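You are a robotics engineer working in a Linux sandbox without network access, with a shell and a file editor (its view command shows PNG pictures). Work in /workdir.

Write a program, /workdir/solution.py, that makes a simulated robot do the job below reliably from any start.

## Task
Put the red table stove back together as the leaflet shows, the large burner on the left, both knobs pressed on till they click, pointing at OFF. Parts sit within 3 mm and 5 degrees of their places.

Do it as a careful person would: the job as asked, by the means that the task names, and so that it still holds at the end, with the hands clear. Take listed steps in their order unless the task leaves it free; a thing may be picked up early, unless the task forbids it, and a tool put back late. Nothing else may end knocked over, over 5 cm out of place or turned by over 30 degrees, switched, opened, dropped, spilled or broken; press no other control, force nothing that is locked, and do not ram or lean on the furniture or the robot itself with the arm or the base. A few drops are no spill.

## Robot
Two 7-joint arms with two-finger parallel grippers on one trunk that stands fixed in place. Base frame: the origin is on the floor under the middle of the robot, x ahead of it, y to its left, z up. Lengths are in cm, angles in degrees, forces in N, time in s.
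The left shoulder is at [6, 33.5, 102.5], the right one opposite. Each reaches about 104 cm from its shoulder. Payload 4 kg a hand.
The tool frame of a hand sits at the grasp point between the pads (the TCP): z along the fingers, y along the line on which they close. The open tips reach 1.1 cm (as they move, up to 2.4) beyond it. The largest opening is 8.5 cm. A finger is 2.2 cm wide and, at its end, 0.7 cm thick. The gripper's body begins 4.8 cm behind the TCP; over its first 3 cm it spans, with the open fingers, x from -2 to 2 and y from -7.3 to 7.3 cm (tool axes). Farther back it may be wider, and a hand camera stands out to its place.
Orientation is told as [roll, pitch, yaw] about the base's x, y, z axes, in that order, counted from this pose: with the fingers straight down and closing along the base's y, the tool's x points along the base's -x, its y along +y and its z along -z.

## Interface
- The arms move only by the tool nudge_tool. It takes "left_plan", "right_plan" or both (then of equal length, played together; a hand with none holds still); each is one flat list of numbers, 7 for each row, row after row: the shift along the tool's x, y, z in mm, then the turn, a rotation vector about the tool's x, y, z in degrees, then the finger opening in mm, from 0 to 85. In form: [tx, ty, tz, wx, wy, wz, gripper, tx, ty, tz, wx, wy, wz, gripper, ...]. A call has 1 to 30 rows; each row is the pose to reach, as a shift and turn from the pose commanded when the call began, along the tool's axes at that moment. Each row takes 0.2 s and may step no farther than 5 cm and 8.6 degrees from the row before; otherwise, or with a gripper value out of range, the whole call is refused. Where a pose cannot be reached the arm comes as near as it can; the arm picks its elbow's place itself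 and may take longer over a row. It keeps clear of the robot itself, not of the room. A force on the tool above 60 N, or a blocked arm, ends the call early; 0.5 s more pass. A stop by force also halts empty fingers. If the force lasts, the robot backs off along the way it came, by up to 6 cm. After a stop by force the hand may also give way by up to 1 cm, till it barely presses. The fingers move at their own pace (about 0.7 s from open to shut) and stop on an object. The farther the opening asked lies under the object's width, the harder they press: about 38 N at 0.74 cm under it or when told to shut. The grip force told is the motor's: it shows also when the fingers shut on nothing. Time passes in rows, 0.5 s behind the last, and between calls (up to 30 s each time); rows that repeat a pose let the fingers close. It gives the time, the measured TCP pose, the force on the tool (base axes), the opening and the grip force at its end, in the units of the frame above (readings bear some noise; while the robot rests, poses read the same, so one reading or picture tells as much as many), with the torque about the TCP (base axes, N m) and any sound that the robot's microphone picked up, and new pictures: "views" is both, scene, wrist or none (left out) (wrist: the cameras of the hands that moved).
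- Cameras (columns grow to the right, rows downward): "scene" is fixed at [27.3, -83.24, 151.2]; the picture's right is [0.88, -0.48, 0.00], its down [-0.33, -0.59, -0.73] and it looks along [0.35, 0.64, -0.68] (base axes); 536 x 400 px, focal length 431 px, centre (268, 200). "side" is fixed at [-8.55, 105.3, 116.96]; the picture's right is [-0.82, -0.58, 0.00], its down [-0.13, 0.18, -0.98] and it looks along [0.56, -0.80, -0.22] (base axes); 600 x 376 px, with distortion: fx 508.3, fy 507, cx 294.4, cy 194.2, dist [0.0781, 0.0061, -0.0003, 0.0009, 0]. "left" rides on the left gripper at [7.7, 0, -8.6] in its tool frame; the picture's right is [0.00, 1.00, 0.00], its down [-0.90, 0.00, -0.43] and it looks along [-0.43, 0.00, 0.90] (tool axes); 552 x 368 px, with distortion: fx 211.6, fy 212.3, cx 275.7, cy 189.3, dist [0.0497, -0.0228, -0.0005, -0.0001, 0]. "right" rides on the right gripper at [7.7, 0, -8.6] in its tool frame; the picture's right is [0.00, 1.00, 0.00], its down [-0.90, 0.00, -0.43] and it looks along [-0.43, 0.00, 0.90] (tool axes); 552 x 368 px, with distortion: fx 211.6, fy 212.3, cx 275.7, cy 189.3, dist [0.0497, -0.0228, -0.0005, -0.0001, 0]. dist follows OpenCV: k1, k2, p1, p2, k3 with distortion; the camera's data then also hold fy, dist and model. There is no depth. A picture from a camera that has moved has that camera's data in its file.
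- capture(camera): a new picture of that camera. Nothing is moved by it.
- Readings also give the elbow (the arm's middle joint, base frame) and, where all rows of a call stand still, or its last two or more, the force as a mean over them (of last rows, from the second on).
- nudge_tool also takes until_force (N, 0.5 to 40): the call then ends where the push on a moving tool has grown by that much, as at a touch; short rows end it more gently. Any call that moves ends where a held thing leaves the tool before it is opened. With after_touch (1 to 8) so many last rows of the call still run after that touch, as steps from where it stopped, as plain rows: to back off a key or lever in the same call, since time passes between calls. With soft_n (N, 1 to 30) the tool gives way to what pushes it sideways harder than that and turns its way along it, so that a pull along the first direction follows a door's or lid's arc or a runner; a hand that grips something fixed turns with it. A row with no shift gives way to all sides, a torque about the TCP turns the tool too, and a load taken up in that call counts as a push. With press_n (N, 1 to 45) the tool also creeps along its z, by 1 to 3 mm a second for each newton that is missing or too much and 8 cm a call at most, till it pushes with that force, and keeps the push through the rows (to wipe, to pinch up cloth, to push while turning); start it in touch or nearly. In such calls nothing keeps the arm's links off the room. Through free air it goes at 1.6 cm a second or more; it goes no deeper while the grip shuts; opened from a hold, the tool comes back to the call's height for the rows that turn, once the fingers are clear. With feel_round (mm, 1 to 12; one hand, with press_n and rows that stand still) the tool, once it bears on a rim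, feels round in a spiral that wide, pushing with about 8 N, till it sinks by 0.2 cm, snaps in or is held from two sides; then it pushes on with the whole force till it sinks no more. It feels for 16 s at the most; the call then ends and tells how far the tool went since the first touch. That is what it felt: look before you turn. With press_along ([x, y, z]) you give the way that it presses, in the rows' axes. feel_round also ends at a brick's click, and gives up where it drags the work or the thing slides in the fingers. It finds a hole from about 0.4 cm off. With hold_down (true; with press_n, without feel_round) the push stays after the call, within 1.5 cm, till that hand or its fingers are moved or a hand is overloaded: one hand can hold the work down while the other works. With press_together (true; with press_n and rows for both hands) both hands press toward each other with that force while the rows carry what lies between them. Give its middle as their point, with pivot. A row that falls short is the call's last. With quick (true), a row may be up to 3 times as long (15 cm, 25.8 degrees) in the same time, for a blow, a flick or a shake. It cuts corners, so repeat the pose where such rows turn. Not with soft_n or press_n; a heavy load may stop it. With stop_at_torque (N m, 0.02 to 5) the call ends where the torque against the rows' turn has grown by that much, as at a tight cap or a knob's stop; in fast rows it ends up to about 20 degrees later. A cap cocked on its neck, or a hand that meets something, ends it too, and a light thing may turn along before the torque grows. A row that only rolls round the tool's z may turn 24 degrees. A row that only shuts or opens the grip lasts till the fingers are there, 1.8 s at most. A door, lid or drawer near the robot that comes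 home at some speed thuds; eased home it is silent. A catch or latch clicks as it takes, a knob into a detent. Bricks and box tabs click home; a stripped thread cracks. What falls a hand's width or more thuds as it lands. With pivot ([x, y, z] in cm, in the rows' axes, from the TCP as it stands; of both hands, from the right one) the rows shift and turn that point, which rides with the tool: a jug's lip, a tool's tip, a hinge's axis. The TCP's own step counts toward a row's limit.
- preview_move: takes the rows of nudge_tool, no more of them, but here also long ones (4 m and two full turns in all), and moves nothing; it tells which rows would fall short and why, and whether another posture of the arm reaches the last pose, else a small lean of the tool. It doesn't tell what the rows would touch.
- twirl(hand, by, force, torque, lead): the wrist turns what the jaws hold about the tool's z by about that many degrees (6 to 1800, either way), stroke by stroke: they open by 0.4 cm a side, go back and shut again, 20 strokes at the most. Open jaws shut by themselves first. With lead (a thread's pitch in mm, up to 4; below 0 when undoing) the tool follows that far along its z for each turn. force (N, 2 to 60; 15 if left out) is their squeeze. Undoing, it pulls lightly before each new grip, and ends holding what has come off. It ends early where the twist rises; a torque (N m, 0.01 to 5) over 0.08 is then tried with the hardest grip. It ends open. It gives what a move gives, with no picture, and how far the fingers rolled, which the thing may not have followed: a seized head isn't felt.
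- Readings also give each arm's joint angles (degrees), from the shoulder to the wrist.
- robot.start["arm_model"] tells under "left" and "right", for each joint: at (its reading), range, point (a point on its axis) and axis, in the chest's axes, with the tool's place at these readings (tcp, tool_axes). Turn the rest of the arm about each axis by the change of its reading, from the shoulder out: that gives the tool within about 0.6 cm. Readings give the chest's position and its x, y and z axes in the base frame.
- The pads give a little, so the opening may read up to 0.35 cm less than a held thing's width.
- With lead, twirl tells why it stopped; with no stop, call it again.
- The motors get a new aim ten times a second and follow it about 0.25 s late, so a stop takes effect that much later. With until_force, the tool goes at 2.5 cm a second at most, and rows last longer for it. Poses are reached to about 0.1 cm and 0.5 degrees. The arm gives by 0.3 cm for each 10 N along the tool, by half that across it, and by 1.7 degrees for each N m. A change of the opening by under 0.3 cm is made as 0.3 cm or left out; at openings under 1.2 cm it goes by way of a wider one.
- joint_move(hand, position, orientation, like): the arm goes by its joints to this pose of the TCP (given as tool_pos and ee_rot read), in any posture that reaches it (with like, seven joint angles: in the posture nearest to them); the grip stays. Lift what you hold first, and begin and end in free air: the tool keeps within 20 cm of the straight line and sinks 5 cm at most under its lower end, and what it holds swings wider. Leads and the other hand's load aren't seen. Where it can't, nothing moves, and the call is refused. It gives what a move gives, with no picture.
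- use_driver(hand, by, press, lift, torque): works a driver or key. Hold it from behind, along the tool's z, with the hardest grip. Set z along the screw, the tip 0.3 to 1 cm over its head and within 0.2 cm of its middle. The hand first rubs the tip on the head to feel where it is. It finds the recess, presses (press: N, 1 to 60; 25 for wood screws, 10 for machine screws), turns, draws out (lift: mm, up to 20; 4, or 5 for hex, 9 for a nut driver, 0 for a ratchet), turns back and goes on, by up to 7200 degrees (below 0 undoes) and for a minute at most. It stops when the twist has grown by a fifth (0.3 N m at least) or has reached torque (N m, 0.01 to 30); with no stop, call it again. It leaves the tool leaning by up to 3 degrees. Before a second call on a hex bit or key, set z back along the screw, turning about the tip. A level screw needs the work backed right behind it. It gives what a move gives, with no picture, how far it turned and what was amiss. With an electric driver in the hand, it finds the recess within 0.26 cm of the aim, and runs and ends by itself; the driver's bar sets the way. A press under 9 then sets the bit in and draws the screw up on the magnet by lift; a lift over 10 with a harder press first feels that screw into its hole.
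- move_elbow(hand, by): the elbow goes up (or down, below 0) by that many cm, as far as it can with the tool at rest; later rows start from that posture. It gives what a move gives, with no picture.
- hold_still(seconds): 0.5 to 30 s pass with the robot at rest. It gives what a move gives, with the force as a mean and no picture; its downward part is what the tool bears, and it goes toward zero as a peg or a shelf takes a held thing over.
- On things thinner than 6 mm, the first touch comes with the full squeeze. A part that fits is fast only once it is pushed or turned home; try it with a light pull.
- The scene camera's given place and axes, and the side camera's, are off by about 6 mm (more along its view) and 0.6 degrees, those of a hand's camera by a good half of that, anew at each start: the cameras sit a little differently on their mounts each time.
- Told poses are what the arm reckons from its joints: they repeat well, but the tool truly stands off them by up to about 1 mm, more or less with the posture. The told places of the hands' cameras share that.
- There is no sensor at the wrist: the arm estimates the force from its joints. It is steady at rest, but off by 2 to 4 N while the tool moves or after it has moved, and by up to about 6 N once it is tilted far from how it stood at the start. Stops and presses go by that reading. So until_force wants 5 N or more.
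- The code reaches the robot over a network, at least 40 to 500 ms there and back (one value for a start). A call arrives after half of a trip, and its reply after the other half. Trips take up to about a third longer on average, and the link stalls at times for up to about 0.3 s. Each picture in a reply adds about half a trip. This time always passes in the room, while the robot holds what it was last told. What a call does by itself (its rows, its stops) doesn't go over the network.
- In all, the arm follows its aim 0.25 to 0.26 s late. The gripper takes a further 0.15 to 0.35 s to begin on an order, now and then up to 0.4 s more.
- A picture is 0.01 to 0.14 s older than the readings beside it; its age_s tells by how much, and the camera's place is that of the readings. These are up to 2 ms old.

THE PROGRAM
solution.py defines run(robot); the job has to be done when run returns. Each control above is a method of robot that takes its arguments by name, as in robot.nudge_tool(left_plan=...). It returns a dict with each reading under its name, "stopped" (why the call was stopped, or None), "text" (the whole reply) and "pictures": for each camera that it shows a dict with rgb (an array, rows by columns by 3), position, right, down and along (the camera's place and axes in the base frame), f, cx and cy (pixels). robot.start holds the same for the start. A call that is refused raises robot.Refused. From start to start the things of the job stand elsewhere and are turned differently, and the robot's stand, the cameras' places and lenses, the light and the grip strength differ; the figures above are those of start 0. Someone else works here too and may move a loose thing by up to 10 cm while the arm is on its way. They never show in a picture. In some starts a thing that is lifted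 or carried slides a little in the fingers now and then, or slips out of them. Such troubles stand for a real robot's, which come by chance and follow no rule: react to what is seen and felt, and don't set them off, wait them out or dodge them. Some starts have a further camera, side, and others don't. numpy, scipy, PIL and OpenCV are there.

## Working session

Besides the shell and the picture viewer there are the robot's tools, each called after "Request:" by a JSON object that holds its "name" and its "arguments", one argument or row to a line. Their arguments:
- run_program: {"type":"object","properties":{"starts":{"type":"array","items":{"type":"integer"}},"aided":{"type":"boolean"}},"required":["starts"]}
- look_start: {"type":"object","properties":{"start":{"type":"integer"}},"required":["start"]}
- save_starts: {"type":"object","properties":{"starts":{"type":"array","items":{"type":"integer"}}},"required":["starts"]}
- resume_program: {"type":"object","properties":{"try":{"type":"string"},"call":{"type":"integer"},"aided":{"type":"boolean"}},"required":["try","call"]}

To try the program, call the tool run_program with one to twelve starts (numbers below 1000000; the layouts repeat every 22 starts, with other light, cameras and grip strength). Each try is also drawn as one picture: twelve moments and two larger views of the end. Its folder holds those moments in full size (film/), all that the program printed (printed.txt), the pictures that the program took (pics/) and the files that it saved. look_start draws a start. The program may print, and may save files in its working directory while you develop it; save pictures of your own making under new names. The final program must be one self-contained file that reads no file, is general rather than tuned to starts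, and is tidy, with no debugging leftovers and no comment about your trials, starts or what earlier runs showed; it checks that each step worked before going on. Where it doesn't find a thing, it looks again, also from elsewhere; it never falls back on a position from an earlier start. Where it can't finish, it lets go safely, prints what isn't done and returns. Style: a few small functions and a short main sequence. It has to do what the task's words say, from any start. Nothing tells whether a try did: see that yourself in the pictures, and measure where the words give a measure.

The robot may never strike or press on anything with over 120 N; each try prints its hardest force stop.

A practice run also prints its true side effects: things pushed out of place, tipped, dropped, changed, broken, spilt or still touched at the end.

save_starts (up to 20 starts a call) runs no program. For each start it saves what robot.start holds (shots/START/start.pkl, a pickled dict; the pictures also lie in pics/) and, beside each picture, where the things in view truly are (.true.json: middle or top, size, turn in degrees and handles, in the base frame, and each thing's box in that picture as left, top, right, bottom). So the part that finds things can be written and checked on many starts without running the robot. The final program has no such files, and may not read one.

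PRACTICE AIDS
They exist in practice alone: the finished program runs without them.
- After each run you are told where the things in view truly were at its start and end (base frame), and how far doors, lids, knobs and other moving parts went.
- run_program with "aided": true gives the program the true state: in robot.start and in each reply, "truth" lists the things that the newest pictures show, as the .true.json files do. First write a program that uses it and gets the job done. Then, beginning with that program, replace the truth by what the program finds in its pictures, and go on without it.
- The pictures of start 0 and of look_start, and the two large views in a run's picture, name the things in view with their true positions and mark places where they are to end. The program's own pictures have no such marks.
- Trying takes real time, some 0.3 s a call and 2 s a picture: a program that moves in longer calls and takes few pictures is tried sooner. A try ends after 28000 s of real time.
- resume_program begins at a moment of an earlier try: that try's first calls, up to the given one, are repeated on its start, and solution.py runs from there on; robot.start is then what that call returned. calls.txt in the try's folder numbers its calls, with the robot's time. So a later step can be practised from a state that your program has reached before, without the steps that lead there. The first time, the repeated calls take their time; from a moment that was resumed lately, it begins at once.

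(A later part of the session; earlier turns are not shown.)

```bash
cd /workdir && ls -la && cat a2.py
```

```text
total 92
drwxr-xr-x  7 agent agent 4096 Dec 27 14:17 .
drwxr-xr-x 22 root  root  4096 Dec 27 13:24 ..
-rw-r--r--  1 agent agent 7401 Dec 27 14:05 a1.py
-rw-r--r--  1 agent agent 7967 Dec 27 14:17 a2.py
-rw-r--r--  1 agent agent 3425 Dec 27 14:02 cal0.py
-rw-r--r--  1 agent agent 1765 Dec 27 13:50 dv.py
-rw-r--r--  1 agent agent  975 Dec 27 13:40 e1.py
-rw-r--r--  1 agent agent 1336 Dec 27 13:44 e2.py
-rw-r--r--  1 agent agent 1369 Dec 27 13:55 e3.py
-rw-r--r--  1 agent agent 1011 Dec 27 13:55 kin.py
-rw-r--r--  1 agent agent 1718 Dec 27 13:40 lib0.py
-rwxr-xr-x  1 agent agent   41 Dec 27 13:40 mk.sh
-rw-r--r--  1 agent agent  557 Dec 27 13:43 mont.py
drwxr-xr-x  2 agent agent 4096 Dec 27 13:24 pics
drwxr-xr-x 14 agent agent 4096 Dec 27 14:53 runs
drwxr-xr-x 24 agent agent 4096 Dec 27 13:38 shots
-rw-r--r--  1 agent agent 6389 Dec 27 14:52 solution.py
drwxr-xr-x  3 agent agent 4096 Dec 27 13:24 start0
drwxr-xr-x  2 agent agent 4096 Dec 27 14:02 tmp
import numpy as np, json
from scipy.spatial.transform import Rotation as Rot
np.set_printoptions(precision=2,suppress=True,linewidth=200)
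R0=np.diag([-1.,1,-1]); UP=np.array([0,0,1.]); TABLE=74.
def frame(h,t,r=0): return Rot.from_euler('ZXY',[h,r,-t],degrees=True).as_matrix()@np.diag([1.,-1,-1])
def unit(a): return np.array([np.cos(np.radians(a)),np.sin(np.radians(a)),0])
def wrap(a): return (a+180)%360-180
def tip(w): return np.sqrt(5.75**2-(w/2-0.55)**2)-3.3
def hand_points(w):
    e=tip(w);P=[]
    for z,x,y0,y1 in ((e,1.1,0,.75),(e-1,1.1,0,1.05),(e-2.3,1.1,0,1.4),(e-3.75,1.35,0,2),(e-5,1.95,0,3.1)):
        P+=[(a*x,s*(w/2+y),z) for a in(-1,0,1) for s in(-1,1) for y in(y0,y1)]
    P+=[(a*2,s*(5.4+w*.23),z) for a in(-1,1) for s in(-1,1) for z in(-6.5,-8.5)]
    P+=[(4.3*np.cos(a),4.3*np.sin(a),z) for a in np.arange(8)*np.pi/4 for z in(-7,-11,-15)]
    P+=[(7.7+a,b,-8.6+c) for a in(-2,2) for b in(-2,2) for c in(-2,1.5)]
    return np.array(P)
class Arm:
    def __init__(s,robot,side,st):
        s.r=robot;s.side=side;s.st=st;s.grip=85;s.sg=1 if side=='left' else -1
        s.sh=np.array([6,33.5*s.sg,102.5])
    @property
    def p(s): return np.array(s.st['last'][s.side+'_tool_pos'])
    @property
    def R(s): return Rot.from_euler('xyz',s.st['last'][s.side+'_ee_rot'],degrees=True).as_matrix()@R0
    def get(s,k): return s.st['last'][s.side+'_'+k]
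    def keep(s,r):
        s.st['last']=r
        
        ex=[l for l in r['text'].split('\n') if not l.startswith(('left','right','chest','time'))]
        if ex: print('   TEXT',[e[:60] for e in ex])
        tr=r.get('truth')
        if tr: s.st['truth']=tr['things'] if isinstance(tr,dict) else tr
        return r
    def home(s):
        s.keep(s.r.joint_move(hand=s.side,position=[62,36*s.sg,106],orientation=[0,25.5,180],like=[-15,18,-20,90,8,48,0]))
    def go(s,p,h=None,t=None,r=None,grip=None,step=3.5,hold=0,**kw):
        if grip is not None: s.grip=grip
        P,Q=s.p,s.R; p=np.array(p,float)
        h0,r0,t0=Rot.from_matrix(Q@np.diag([1.,-1,-1])).as_euler('ZXY',degrees=True)*[1,1,-1]; r=r0 if r is None else r
        h=h0 if h is None else h; t=t0 if t is None else t
        n=int(max(1,np.ceil(np.linalg.norm(p-P)/step),np.ceil(np.linalg.norm([h-h0,t-t0,r-r0])/7)))
        rows=[]
        for k in list(range(1,n+1))+[n]*hold:
            f=k/n
            rows.append([*(Q.T@(p-P)*10*f),*Rot.from_matrix(Q.T@frame(h0+(h-h0)*f,t0+(t-t0)*f,r0+(r-r0)*f)).as_rotvec(degrees=True),s.grip])
        return s.keep(s.r.nudge_tool(**{s.side+'_plan':[float(x) for r in rows for x in r]},**kw))
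    def fingers(s,g,n=3,**kw):
        s.grip=g
        return s.keep(s.r.nudge_tool(**{s.side+'_plan':[0,0,0,0,0,0,g]*n},**kw))
    def reach(s,p,h,t):
        W=p-31*frame(h,t)[:,2]-s.sh
        return min(72-np.linalg.norm(W+[0,0,7]),np.hypot(*W[:2])-33)
# width, low corner, contact height, side offset, ahead offset, radius, height
K={'drip ring':lambda b:dict(w=.6,low=.45,eta=.55,side=[5.55,6.35][b],r=[5.9,6.7][b],H=1.2,open=2.4,z=80,top=81.4),
 'burner cup':lambda b:dict(w=4.4+b,low=1.35,eta=.7,r=2.2+b/2,H=2.8,z=80.2,top=81.4),
 'burner crown':lambda b:dict(w=4.8+b,low=.55,eta=.6,r=2.4+b/2,H=1.7,z=82.3,top=83),
 'burner cap':lambda b:dict(w=4.4+b,low=.45,eta=.35,r=2.2+b/2,H=1.2,z=83.4,top=84),
 'pan support':lambda b:dict(w=.45,low=3.8,eta=1.2,back=[4.9,5.55][b],r=[7,7.8][b],H=5.5,open=2.6,z=80.3,top=84.6),
 'bezel':lambda b:dict(w=4.4,low=.15,eta=.4,r=2.2,H=.8,z=80,top=81.8),
 'black':lambda b:dict(w=1.1,low=1.35,eta=.6,r=1.7,H=2.5,z=80.8,top=81.8,open=2.8)}
def grasp(k,h,t,sd=1):
    T=np.radians(t);e=tip(k['w']);eta=k['eta']
    s=min((eta/max(np.tan(T),1e-3)-eta*np.tan(T))/2,1.1*np.cos(T)-eta*np.tan(T))
    a=-s+1.1*np.cos(T)-e*np.sin(T)-k.get('back',0)
    return a*unit(h)+sd*k.get('side',0)*unit(h+90)+UP*(k['low']+1.1*np.sin(T)+e*np.cos(T))
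def clear(P,S,obs):
    d=np.maximum(np.maximum(abs(P[:,0]-S[0])-11.5,abs(P[:,1]-S[1])-20.5),P[:,2]-80).min() if S is not None else 9
    for x,y,r,z in obs: d=min(d,np.maximum(np.hypot(P[:,0]-x,P[:,1]-y)-r,P[:,2]-z).min())
    return d
def run(robot):
    st={'last':robot.start}; arms=[Arm(robot,'left',st),Arm(robot,'right',st)]
    things={}
    def note():
        for t in st['truth']:
            n=t['name']
            if 'knob' in n: n+=' L' if t['centre'][1]>-5 else ' R'
            things[n]=t
    for a in arms: a.home()
    for a in arms: a.go(a.p,views='both'); note()
    S=np.array(things.pop('red table stove')['centre'][:2]+[0.]); print(S,len(things))
    order=[(p+' '+n,n,p=='large') for n in list(K)[:5] for p in('large','small')]+[('stove knob bezel L','bezel',1),('stove knob bezel R','bezel',0),('black stove knob L','black',1),('black stove knob R','black',0)]
    def tell(name,p):
        c=[t for t in st['truth'] if t['name'] in name]
        if c: t=min(c,key=lambda t:np.linalg.norm(np.array(t['centre'][:2])-p[:2])); return np.array(t['centre'])-p,t['yaw'],t['tilt'],t['foot_top_z']
    for name,kind,big in order:
        k=K[kind](int(big)); th=things.pop(name); p=np.array(th['centre'][:2]+[TABLE])
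        T=S+([2.8,10.5*(2*big-1),k['z']] if kind not in('bezel','black') else [-8.3,4*(2*big-1),k['z']])
        obs=[(*t['centre'][:2],t['size'][0]/2+(1.9 if 'supp' in n else 0),t['foot_top_z'][1]) for n,t in things.items()]
        op=k.get('open',k['w']+1.6); HP=hand_points(op); best=None
        hs1=range(-150,151,10);hs2=range(-90,91,10)
        if kind=='pan support': hs1=[wrap(th['yaw']+45+90*i) for i in range(4)];hs2=[-45,45]
        if kind=='black': hs1=[wrap(th['yaw']+90)];hs2=[0]
        for a in arms:
          for t in range(10,61,5):
            for sd in ((1,-1) if 'side' in k else (1,)):
              def cost(q,h,pick):
                g=q+grasp(k,h,t,sd); rad=np.degrees(np.arctan2(*(g-a.sh)[1::-1]))
                c=clear(g+HP@frame(h,t).T,S,obs) if pick else 9
                return 1000*max(0,-a.reach(g,h,t))+abs(wrap(h-rad))*.1+30*max(0,1.2-c)+1000*(c<.3),h
              c1,h1=min(cost(p,h,1) for h in hs1);c2,h2=min(cost(T,h,0) for h in hs2)
              c=c1+c2+abs(t-20)*.5
              if best is None or c<best[0]: best=(c,a,t,sd,h1,h2)
        c,a,t,sd,h1,h2=best; print(name,th['yaw'],a.side,'cost',round(c),'tilt',t,sd,h1,h2)
        if c>900: continue
        o=arms[a is arms[0]]
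        if abs(o.p[1])<42: o.go([56,48*o.sg,104],10*o.sg,20)
        ro=-sd*[15,20][int(big)] if kind=='drip ring' else 0
        if ro: k['side']+=.35; k['low']+=.05
        g=p+grasp(k,h1,t,sd)
        a.go([*g[:2],94],h1,t,ro,grip=op*10)
        a.go(g+UP*7,views='wrist')
        e=tell(name,p)[0]
        if np.hypot(*e[:2])>.15: print('  MOVED',e); p[:2]+=e[:2]; g[:2]+=e[:2]; a.go(g+UP*7)
        a.go(g+UP*3,views='wrist')
        e=tell(name,p)[0]
        if np.hypot(*e[:2])>.15: print('  MOVED LATE',e); p[:2]+=e[:2]; g[:2]+=e[:2]; a.go(g+UP*3)
        a.go(g,step=1,until_force=10)
        a.fingers(0,4); print('  width',a.get('gripper_width'),a.get('grip_force'),a.p-g,a.get('contact_force'))
        off=grasp(k,h1,t,sd)
        a.go(g+UP*4,step=1.5,views='wrist'); print('  lifted',tell(name,a.p-off+UP*k['H']/2)[:3],a.get('gripper_width'))
        off=grasp(k,h2,t,sd); hi=max(k['top']+4,87)
        a.go([*g[:2],hi+off[2]],h1,t); 
        a.go([*((T+off)[:2]-4*unit(h2)[:2]),k['top']+4+off[2]],h2,t,views='wrist'); print('  hover',tell(name,a.p-off+UP*k['H']/2)[:3],a.get('gripper_width'))
        if a.get('gripper_width')<.15: print('  LOST'); a.go(a.p+UP*8,grip=60,views='both'); print(tell(name,a.p)); continue
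        err=unit(37*len(things))*(.15 if big else .25)
        a.go(np.r_[(T+off)[:2],k['top']+.4+off[2]]+err,h2,t)
        a.go(T+off+err-UP*(.1 if kind!='black' else .8),h2,t,step=.3,until_force=8 if kind!='black' else 25,hold=2); print('  down',a.p-T-off,a.get('contact_force'))
        a.fingers(op*10-4,4); a.go(a.p+UP*5,views='wrist'); print('  left',tell(name,T+UP*k['H']/2)[:3])
        a.go([*a.p[:2],96])
```

```bash
cd /workdir && cat dv.py && cat cal0.py && cat kin.py && cat mont.py && ls runs && ls runs/008_start0 runs/008_start0/pics | head -80
```

```text
import numpy as np, cv2, json
from PIL import Image
def load(p):
    p=p.replace('.png','')
    d=json.load(open(p+'.json')); d={k:(np.array(v) if isinstance(v,list) else v) for k,v in d.items()}
    d['rgb']=np.array(Image.open(p+'.png').convert('RGB')); return d
def proj(c,P):
    Q=(np.asarray(P,float)-c['position'])@np.array([c['right'],c['down'],c['along']]).T
    x,y=Q[...,0]/Q[...,2],Q[...,1]/Q[...,2]
    k1,k2,p1,p2,k3=c.get('dist',np.zeros(5)); r=x*x+y*y; g=1+k1*r+k2*r*r
    return np.stack([c['f']*(x*g+2*p1*x*y+p2*(r+2*x*x))+c['cx'],c.get('fy',c['f'])*(y*g+p1*(r+2*y*y)+2*p2*x*y)+c['cy']],-1)
def plane(c,o,u,v,half,res=0.02,grid=True):
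    a=np.arange(-half[0],half[0],res); b=np.arange(-half[1],half[1],res)
    P=np.array(o)+a[None,:,None]*np.array(u)+b[:,None,None]*np.array(v)
    uv=proj(c,P).astype(np.float32)
    im=cv2.remap(c['rgb'],uv[...,0],uv[...,1],cv2.INTER_CUBIC)
    if grid:
        for s in np.arange(-int(half[0]),half[0],0.5):
            for t in np.arange(-int(half[1]),half[1],0.5):
                p=(int(round((s+half[0])/res)),int(round((t+half[1])/res)))
                cv2.circle(im,p,2 if s%1==0 and t%1==0 else 1,(0,255,255) if s==0 or t==0 else (0,255,0),-1)
    return im
def top(c,o,half,res=0.02,grid=True): return plane(c,o,[0,-1,0],[-1,0,0],(half,half),res,grid)
def side(c,o,half,res=0.02):
    d=np.array(o)-c['position']; u=np.array([d[1],-d[0],0]); u/=np.linalg.norm(u)
    return plane(c,o,u,[0,0,-1],half,res)
def tile(ims,cols,path):
    h=max(i.shape[0] for i in ims); w=max(i.shape[1] for i in ims)
    W=np.zeros((h*((len(ims)+cols-1)//cols),w*cols,3),np.uint8)
    for k,i in enumerate(ims): W[(k//cols)*h:(k//cols)*h+i.shape[0],(k%cols)*w:(k%cols)*w+i.shape[1]]=i
    Image.fromarray(W).save(path)
import numpy as np, cv2, json, glob, sys
from scipy.optimize import least_squares
from scipy.spatial.transform import Rotation as Rot
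from dv import *
np.set_printoptions(precision=3,suppress=True,linewidth=200)
def corr(c,m):
    A=np.array([c['right'],c['down'],c['along']]); d=dict(c)
    d['position']=c['position']+m[:3]@A
    d['right'],d['down'],d['along']=Rot.from_rotvec(m[3:],degrees=True).as_matrix()@A
    return d
def samp(img,uv):
    uv=np.float32(uv); return cv2.remap(img,uv[...,0],uv[...,1],cv2.INTER_CUBIC,borderMode=cv2.BORDER_REPLICATE)
def circ(c,img,xy,r,z,sign,reach):
    a=np.linspace(0,2*np.pi,48,endpoint=False); n=np.c_[np.cos(a),np.sin(a)]
    s=np.arange(-reach,reach+1e-6,0.02); xy=np.array(xy,float)
    for it in range(3):
        P=xy+n[:,None]*(r+s)[None,:,None]
        v=samp(img,proj(c,np.dstack([P,np.full(P.shape[:2],z)])))
        g=sign*np.gradient(cv2.GaussianBlur(v,(0,0),2,sigmaY=0.01),axis=1)
        k=g.argmax(1); d=s[k]
        f=least_squares(lambda p:n@p[:2]+p[2]-d,[0,0,0],loss='cauchy',f_scale=0.03)
        xy+=f.x[:2]
    return xy,r+f.x[2],np.mean(abs(f.fun)<0.06)
def blob(c,img,xy,z):
    xy=np.array(xy,float)
    a=np.arange(-1.7,1.71,0.04); G=np.stack(np.meshgrid(a,a,indexing='ij'),-1)
    for it in range(3):
        v=samp(img,proj(c,np.dstack([G+xy,np.full(G.shape[:2],z)])))
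        bg=np.median(v); w=np.clip(v-bg-0.2*(v.max()-bg),0,None)
        xy+=(w[...,None]*G).sum((0,1))/w.sum()
    return xy,(w>0).mean()
def hidden(c,P):
    u,v=proj(c,P); return not(25<u<527 and 25<v<343) or (v>200 and abs(u-276)>55) or v>300
runs={'runs/007_start1':(74,0),'runs/007_start4':(74,-15),'runs/007_start9':(74,-15),'runs/006_start8':(79,-15),'runs/006_start6':(74,-5)}
if __name__=='__main__':
  import pickle
  G=np.array([[2.8,10.5,81.4],[2.8,-10.5,81.4],[-5.1,4,80],[-5.1,-4,80]])
  obs=[];k=0
  for run,S in runs.items():
    if run.endswith('t1'): S=(74,0)
    for side in ('left','right'):
        fs=sorted(f for f in glob.glob(f'{run}/pics/*_{side}.png') if '000_' not in f)
        for f in fs:
            c=load(f); im=np.float32(c['rgb'])
            gray=cv2.GaussianBlur((im[...,1]+im[...,2]+10)/(2*im[...,0]+10),(0,0),0.6); gb=cv2.GaussianBlur(im[...,1],(0,0),0.6)
            for j,g in enumerate(G):
                P=g+[*S,0]
                if hidden(c,P) or np.linalg.norm(P-c['position'])>32: continue
                if j<2:
                    xy,r,q=circ(c,gb,P[:2],[2.1,1.7][j],81.3,-1,0.7)
                    xy,r,q=circ(c,gb,xy,[2.1,1.7][j],81.3,-1,0.3)
                    xy2,r2,q2=circ(c,gb,xy,[1.37,1.17][j],81.4,1,0.25)
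                    if 0: print(f[-14:],j,xy-S,round(r,2),round(q,2),xy2-xy,round(r2,2),round(q2,2))
                    if q2>0.5: obs.append((k,j,S,c,proj(c,[*xy2,81.4])))
                else:
                    xy,q=blob(c,gb,P[:2],80)
                    if 0.08<q<0.25: obs.append((k,j,S,c,proj(c,[*xy,80])))
        k+=1
  def res(p):
    Gp=p[:12].reshape(4,3); M=p[12:].reshape(-1,6)
    return np.concatenate([proj(corr(c,M[k]),Gp[j]+[*S,0])-uv for k,j,S,c,uv in obs])
  f=least_squares(res,np.r_[G.ravel(),np.zeros(6*k)],loss='cauchy',f_scale=0.5)
  print(f.x[:12].reshape(4,3)); print(f.x[12:].reshape(-1,6))
  r=f.fun.reshape(-1,2); 
  for kk in range(k): print(kk,sum(o[0]==kk for o in obs),np.median(np.linalg.norm(r[[o[0]==kk for o in obs]],axis=1)))
  pickle.dump(f.x,open('tmp/cal0.pkl','wb'))
import numpy as np,pickle
from scipy.optimize import least_squares
from lib0 import *
def fk(m,q,chest=(0,0,102.48)):
    R=np.eye(3);t=np.zeros(3);pts=[]
    for a,p,q0,qi in zip(m['axis'],m['point'],m['at'],q):
        pts.append(R@p+t+chest)
        r=Rot.from_rotvec(np.array(a)/np.linalg.norm(a)*(qi-q0),degrees=True).as_matrix()
        t=t+R@(p-r@np.array(p));R=R@r
    return R@m['tcp']+t+chest,R@np.array(m['tool_axes']).T,pts
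def ik(m,p,R,q0):
    def f(q):
        P,Q,_=fk(m,q); return np.r_[P-p,Rot.from_matrix(Q.T@R).as_rotvec(degrees=True),0.001*(q-q0)]
    return least_squares(f,q0).x
if __name__=='__main__':
    np.set_printoptions(precision=1,suppress=True,linewidth=200)
    for i in range(22):
        s=pickle.load(open(f'shots/{i}/start.pkl','rb'))
        print(i,s['left_joint angles'],s['right_joint angles'])
    for side,sg in (('left',1),('right',-1)):
        m=s['arm_model'][side]
        q=ik(m,[48,38*sg,108],frame(0,25.5),np.array([-15,15,-15,100,0,40,0.]));print(q,fk(m,q))
import sys
from PIL import Image, ImageDraw
# usage: mont.py out cols scale files...
out,cols,sc=sys.argv[1],int(sys.argv[2]),float(sys.argv[3]); fs=sys.argv[4:]
ims=[Image.open(f).convert('RGB') for f in fs]
w,h=int(max(i.width for i in ims)*sc),int(max(i.height for i in ims)*sc)
W=Image.new('RGB',(w*cols,h*((len(ims)+cols-1)//cols)))
for k,(i,f) in enumerate(zip(ims,fs)):
    i=i.resize((int(i.width*sc),int(i.height*sc)),Image.LANCZOS); ImageDraw.Draw(i).text((3,3),f.split('/')[-1],fill=(0,255,0))
    W.paste(i,((k%cols)*w,(k//cols)*h))
W.save(out)
003_start1
004_start0
005_start0
006_start6
006_start8
007_start1
007_start4
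007_start9
008_start0
009_start2
009_start3
010_start2
runs/008_start0:
calls.txt
film
film.png
pics
printed.txt
solution.py

runs/008_start0/pics:
000_left.json
000_left.png
000_right.json
000_right.png
000_scene.json
000_scene.png
000_side.json
000_side.png
005_left.json
005_left.png
005_scene.json
005_scene.png
006_right.json
006_right.png
006_scene.json
006_scene.png
009_left.json
009_left.png
013_left.json
013_left.png
017_left.json
017_left.png
021_left.json
021_left.png
027_right.json
027_right.png
031_right.json
031_right.png
035_right.json
035_right.png
039_right.json
039_right.png
043_right.json
043_right.png
047_right.json
047_right.png
050_right.json
050_right.png
054_right.json
054_right.png
059_right.json
059_right.png
063_right.json
063_right.png
067_right.json
067_right.png
071_right.json
071_right.png
074_right.json
074_right.png
078_right.json
078_right.png
082_right.json
082_right.png
086_right.json
086_right.png
089_right.json
089_right.png
093_right.json
093_right.png
096_right.json
096_right.png
100_right.json
100_right.png
104_right.json
104_right.png
107_right.json
107_right.png
111_right.json
111_right.png
114_right.json
```

```bash
cd /workdir && cat solution.py; cat runs/010_start2/printed.txt | cut -c1-220 | head -60; ls runs/007_start1/pics | grep png | tr '\n' ' '
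```

```text
import numpy as np, json
from scipy.spatial.transform import Rotation as Rot
np.set_printoptions(precision=2,suppress=True,linewidth=200)
R0=np.diag([-1.,1,-1]); UP=np.array([0,0,1.]); TABLE=74.
def frame(h,t,r=0): return Rot.from_euler('ZXY',[h,r,-t],degrees=True).as_matrix()@np.diag([1.,-1,-1])
def unit(a): return np.array([np.cos(np.radians(a)),np.sin(np.radians(a)),0])
def wrap(a): return (a+180)%360-180
def tip(w): return np.sqrt(5.75**2-(w/2-0.55)**2)-3.3
def hand_points(w):
    e=tip(w);P=[]
    for z,x,y0,y1 in ((e,1.1,0,.75),(e-1,1.1,0,1.05),(e-2.3,1.1,0,1.4),(e-3.75,1.35,0,2),(e-5,1.95,0,3.1)):
        P+=[(a*x,s*(w/2+y),z) for a in(-1,0,1) for s in(-1,1) for y in(y0,y1)]
    P+=[(a*2,s*(5.4+w*.23),z) for a in(-1,1) for s in(-1,1) for z in(-6.5,-8.5)]
    P+=[(4.3*np.cos(a),4.3*np.sin(a),z) for a in np.arange(8)*np.pi/4 for z in(-7,-11,-15)]
    P+=[(7.7+a,b,-8.6+c) for a in(-2,2) for b in(-2,2) for c in(-2,1.5)]
    return np.array(P)
class Arm:
    def __init__(s,robot,side,st):
        s.r=robot;s.side=side;s.st=st;s.grip=85;s.sg=1 if side=='left' else -1
        s.sh=np.array([6,33.5*s.sg,102.5])
    @property
    def p(s): return np.array(s.st['last'][s.side+'_tool_pos'])
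    @property
    def R(s): return Rot.from_euler('xyz',s.st['last'][s.side+'_ee_rot'],degrees=True).as_matrix()@R0
    def get(s,k): return s.st['last'][s.side+'_'+k]
    def keep(s,r):
        s.st['last']=r
        
        ex=[l for l in r['text'].split('\n') if not l.startswith(('left','right','chest','time'))]
        if ex: print('   TEXT',[e[:300] for e in ex])
        tr=r.get('truth')
        if tr: s.st['truth']=tr['things'] if isinstance(tr,dict) else tr
        return r
    def home(s):
        s.keep(s.r.joint_move(hand=s.side,position=[62,36*s.sg,106],orientation=[0,25.5,180],like=[-15,18,-20,90,8,48,0]))
    def go(s,p,h=None,t=None,r=None,grip=None,step=3.5,hold=0,**kw):
        if grip is not None: s.grip=grip
        P,Q=s.p,s.R; p=np.array(p,float)
        h0,r0,t0=Rot.from_matrix(Q@np.diag([1.,-1,-1])).as_euler('ZXY',degrees=True)*[1,1,-1]; r=r0 if r is None else r
        h=h0 if h is None else h; t=t0 if t is None else t
        n=int(max(1,np.ceil(np.linalg.norm(p-P)/step),np.ceil(np.linalg.norm([h-h0,t-t0,r-r0])/7)))
        rows=[]
        for k in list(range(1,n+1))+[n]*hold:
            f=k/n
            rows.append([*(Q.T@(p-P)*10*f),*Rot.from_matrix(Q.T@frame(h0+(h-h0)*f,t0+(t-t0)*f,r0+(r-r0)*f)).as_rotvec(degrees=True),s.grip])
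        return s.keep(s.r.nudge_tool(**{s.side+'_plan':[float(x) for r in rows for x in r]},**kw))
    def fingers(s,g,n=3,**kw):
        s.grip=g
        return s.keep(s.r.nudge_tool(**{s.side+'_plan':[0,0,0,0,0,0,g]*n},**kw))
    def reach(s,p,h,t):
        W=p-31*frame(h,t)[:,2]-s.sh
        return min(72-np.linalg.norm(W+[0,0,7]),np.hypot(*W[:2])-33)
# width, low corner, contact height, side offset, ahead offset, radius, height
K={'drip ring':lambda b:dict(w=.6,low=.45,eta=.55,side=[5.55,6.35][b],r=[5.9,6.7][b],H=1.2,open=2.4,z=80,top=81.4),
 'burner cup':lambda b:dict(w=4.4+b,low=1.35,eta=.7,r=2.2+b/2,H=2.8,z=80.2,top=81.4),
 'burner crown':lambda b:dict(w=4.8+b,low=.55,eta=.6,r=2.4+b/2,H=1.7,z=82.3,top=83),
 'burner cap':lambda b:dict(w=4.4+b,low=.45,eta=.35,r=2.2+b/2,H=1.2,z=83.4,top=84),
 'pan support':lambda b:dict(w=.45,low=3.8,eta=1.2,back=[4.9,5.55][b],r=[7,7.8][b],H=5.5,open=2.6,z=80.3,top=84.6),
 'bezel':lambda b:dict(w=4.4,low=.15,eta=.4,r=2.2,H=.8,z=80,top=81.8),
 'black':lambda b:dict(w=1.1,low=1.35,eta=.6,r=1.7,H=2.5,z=80.8,top=81.8,open=2.8)}
def grasp(k,h,t,sd=1):
    T=np.radians(t);e=tip(k['w']);eta=k['eta']
    s=min((eta/max(np.tan(T),1e-3)-eta*np.tan(T))/2,1.1*np.cos(T)-eta*np.tan(T))
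    a=-s+1.1*np.cos(T)-e*np.sin(T)-k.get('back',0)
    return a*unit(h)+sd*k.get('side',0)*unit(h+90)+UP*(k['low']+1.1*np.sin(T)+e*np.cos(T))
def clear(P,S,obs):
    d=np.maximum(np.maximum(abs(P[:,0]-S[0])-11.5,abs(P[:,1]-S[1])-20.5),P[:,2]-80).min() if S is not None else 9
    for x,y,r,z in obs: d=min(d,np.maximum(np.hypot(P[:,0]-x,P[:,1]-y)-r,P[:,2]-z).min())
    return d

def run(robot):
    st={'last':robot.start}; arms=[Arm(robot,'left',st),Arm(robot,'right',st)]
    for a in arms: a.home()
    def tr(n): return [t for t in st['truth'] if t['name']==n][0]
    for a,name,rw,sd in ((arms[0],'large drip ring',6.15,1),(arms[1],'small drip ring',5.35,-1)):
        a.go(a.p,views='both')
        for roll,low,s,tilt,op in ((0,.36,.5,20,2.0),(10,.38,.5,20,1.7),(18,.42,.5,20,1.5),(10,.38,.8,20,1.7),(10,.38,.3,35,1.7)):
            t=tr(name); p=np.array(t['centre'][:2]+[74.]); h=0 if sd>0 else -20
            R=frame(h,tilt,-sd*roll)
            g=p-s*unit(h)+sd*rw*unit(h+90)+UP*low-R@[-1.1,0,tip(.4)]
            a.go(g+UP*5,h,tilt,-sd*roll,grip=op*10); a.go(g+UP*1.5); a.go(g,step=.4,until_force=8); f=a.get('contact_force'); dz=(a.p-g)[2]
            a.fingers(0,4); w=a.get('gripper_width')
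            out=[]
            def rec():
                q=tr(name); out.append((q['tilt'],(np.array(q['centre'])-(a.p-g+p+UP*.6)).round(2).tolist(),a.get('gripper_width')))
            a.go(g+UP*4,step=1,views='wrist'); rec()
            a.go(g+[0,-sd*12,9],step=1.5); a.go(g+UP*4,step=1.5,views='wrist'); rec()
            a.go(g+UP*4,hold=12,views='wrist'); rec()
            print(name,(roll,low,s,tilt),'dz',round(dz,2),f[2],'w',w,out)
            a.go(g+UP*.1,step=.5,until_force=8); a.fingers(15,4); a.go(g+UP*6,views='wrist')
        a.go([60,36*a.sg,104],0,25,0)
    a=arms[1]; a.go(a.p,views='both')
    t=min((t for t in st['truth'] if 'black' in t['name']),key=lambda t:t['centre'][1]); k=K['black'](0)
    p=np.array(t['centre'][:2]+[74.]); h=wrap(t['yaw']+90); print(t)
    g=p+grasp(k,h,10); a.go(g+UP*20,h,10,0,grip=28); a.go(g+UP*3); a.go(g,step=1); a.fingers(0,4); a.go(g+UP*14)
    T=np.array([74-8.3,-14,80.8])+grasp(k,0,10); a.go(T+UP*6,0); a.go(T+[.2,.1,1.4]); a.go(T+[.2,.1,-.1],step=.2,until_force=7); print(a.p-T,a.get('contact_force'))
    down=(a.R.T@-UP).tolist()
    r=a.fingers(0,5,press_n=12,feel_round=4,press_along=down); print(a.p-T,a.get('contact_force'),r['time'],set(r))
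    r=a.fingers(0,15,press_n=32,press_along=down,views='wrist'); print(a.p-T,a.get('contact_force'),r['time'],tr('black stove knob'))
    a.fingers(28,4); print(a.p-T,a.get('contact_force')); a.go(a.p+UP*5,views='wrist'); print(a.p-T,tr('black stove knob'))
large drip ring (0, 0.36, 0.5, 20) dz -0.05 2.0 w 0.55 [(14, [0.5, 0.04, -1.55], 0.48), (15, [0.46, 0.17, -1.63], 0.48), (15, [0.41, 0.11, -1.62], 0.48)]
large drip ring (10, 0.38, 0.5, 20) dz 0.02 -0.7 w 0.4 [(7, [0.4, 0.02, -0.72], 0.35), (7, [0.5, 0.07, -0.83], 0.35), (8, [0.51, 0.06, -0.83], 0.35)]
large drip ring (18, 0.42, 0.5, 20) dz -0.02 0.2 w 0.35 [(0, [0.19, 0.02, -0.0], 0.35), (0, [0.14, 0.03, 0.01], 0.35), (1, [0.13, -0.02, -0.0], 0.35)]
large drip ring (10, 0.38, 0.8, 20) dz -0.07 -0.2 w 0.35 [(7, [-0.08, 0.01, -0.75], 0.35), (7, [-0.12, -0.02, -0.75], 0.35), (7, [-0.08, 0.02, -0.79], 0.35)]
   TEXT ['stopped in row 1 (left hand): the held thing left the tool; the commanded pose is now the measured one']
large drip ring (10, 0.38, 0.3, 35) dz 0.04 -0.6 w 0.35 [(1, [0.12, 0.51, -3.99], 0.33), (0, [0.16, 0.5, -3.99], 0.0), (0, [0.19, 0.51, -3.99], 0.0)]
small drip ring (0, 0.36, 0.5, 20) dz -0.02 0.0 w 0.64 [(14, [0.13, -0.12, -1.31], 0.53), (15, [0.06, -0.1, -1.42], 0.53), (15, [0.07, -0.13, -1.43], 0.53)]
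small drip ring (10, 0.38, 0.5, 20) dz -0.06 -0.6 w 0.55 [(5, [0.21, -0.09, -0.35], 0.55), (5, [0.18, 0.0, -0.37], 0.55), (5, [0.2, 0.02, -0.43], 0.53)]
small drip ring (18, 0.42, 0.5, 20) dz -0.01 -0.9 w 0.53 [(1, [0.27, -0.12, 0.18], 0.53), (2, [0.25, -0.01, 0.2], 0.53), (2, [0.29, -0.02, 0.19], 0.53)]
small drip ring (10, 0.38, 0.8, 20) dz -0.03 0.9 w 0.53 [(3, [0.06, 0.1, -0.22], 0.53), (4, [0.03, 0.11, -0.3], 0.53), (4, [-0.04, 0.05, -0.34], 0.53)]
small drip ring (10, 0.38, 0.3, 35) dz 0.04 0.5 w 0.44 [(6, [0.28, -0.06, -0.66], 0.4), (7, [0.23, -0.06, -0.74], 0.4), (7, [0.28, -0.12, -0.74], 0.4)]
{'name': 'black stove knob', 'centre': [65.7, -62.4, 75.2], 'size': [3.4, 3.4, 2.5], 'yaw': 33.0, 'tilt': 0, 'foot_top_z': [74.0, 76.5]}
[0.23 0.03 0.08] [-1.5, -1.1, 2.1]
   TEXT ['the right tool went since the first touch: [-0.23, -0.21, -0.05]']
[ 0.01 -0.18  0.04] [3.0, 1.8, 8.1] 264.9 {'left_elbow', 'left_gripper_width', 'right_grip_force', 'chest position', 'left_contact_force', 'right_contact_force', 'chest axes', 'text', 'left_grip_force', 'left_mean force'
   TEXT ['heard: snap']
[ 0.09 -0.1  -0.13] [-6.8, -1.6, 31.3] 268.6 {'name': 'black stove knob', 'centre': [82.7, 23.3, 75.2], 'size': [3.4, 3.4, 2.5], 'yaw': 86.0, 'tilt': 0, 'foot_top_z': [74.0, 76.5]}
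[ 0.09 -0.1  -0.13] [-0.1, 0.1, -1.1]
[-0.19 -0.5   2.35] {'name': 'black stove knob', 'centre': [82.7, 23.3, 75.2], 'size': [3.4, 3.4, 2.5], 'yaw': 86.0, 'tilt': 0, 'foot_top_z': [74.0, 76.5]}
000_left.png 000_right.png 000_scene.png 000_side.png 005_left.png 006_left.png 007_left.png 009_left.png 010_left.png 011_left.png 013_left.png 014_left.png 015_left.png 017_left.png 018_left.png 020_left.png 024_right.png 025_right.png 026_right.png 028_right.png 029_right.png 030_right.png 032_right.png 033_right.png 034_right.png 036_right.png 037_right.png 039_right.png 
```

View /workdir/runs/008_start0/film.png

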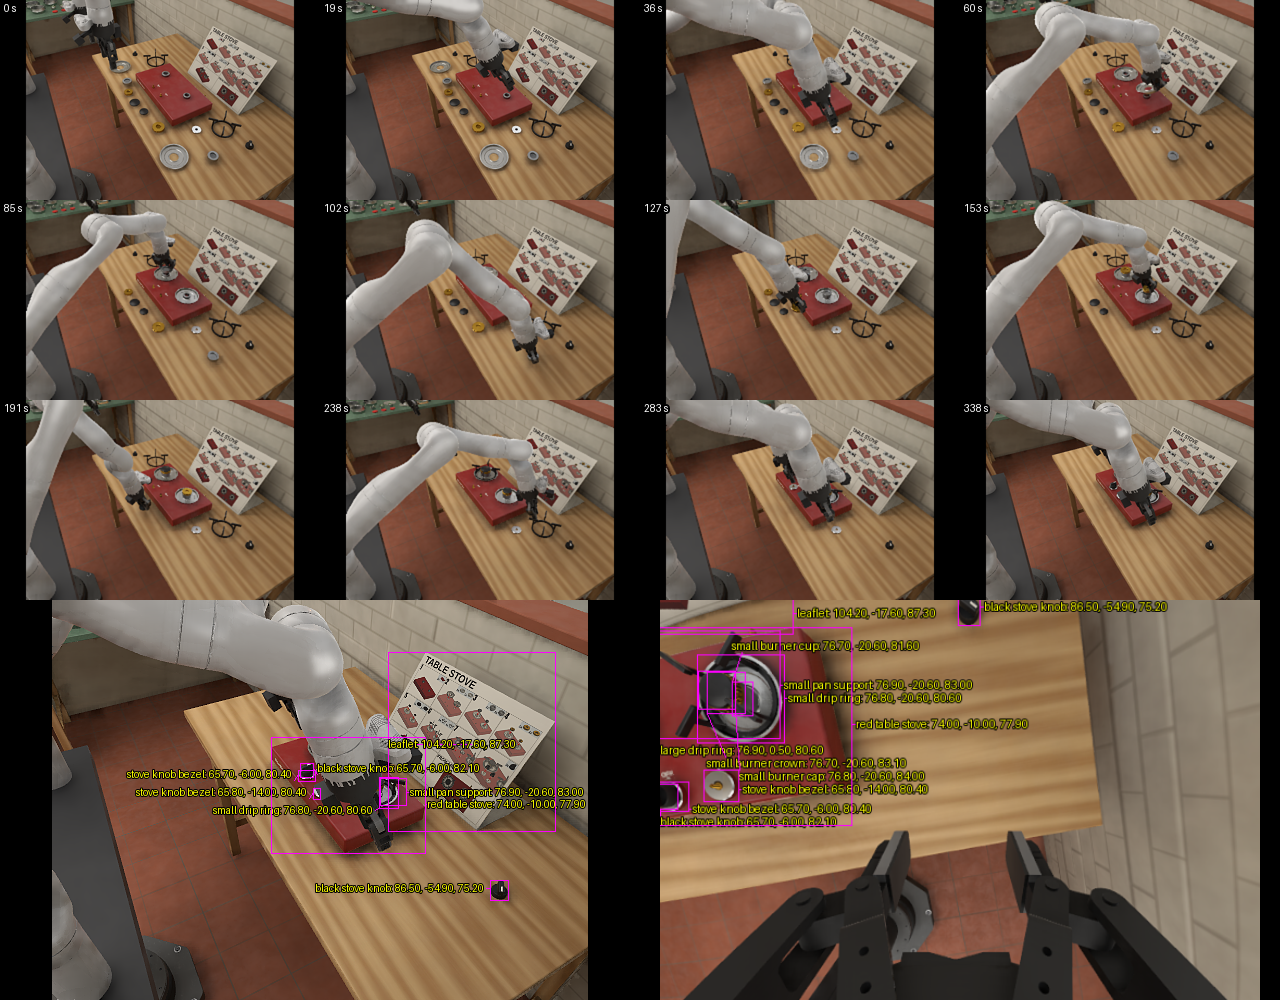

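```bash
cd /workdir && python3 mont.py tmp/m.png 3 1 runs/007_start1/pics/00{5,6,7}_left.png runs/007_start4/pics/02{4,5,6}_right.png runs/007_start9/pics/00{5,6}_left.png runs/007_start9/pics/024_right.png; python3 mont.py tmp/m2.png 4 0.75 $(ls runs/008_start0/pics/*_{left,right}.png | sort | sed -n 5,28p)
```

```text
(no output)
```

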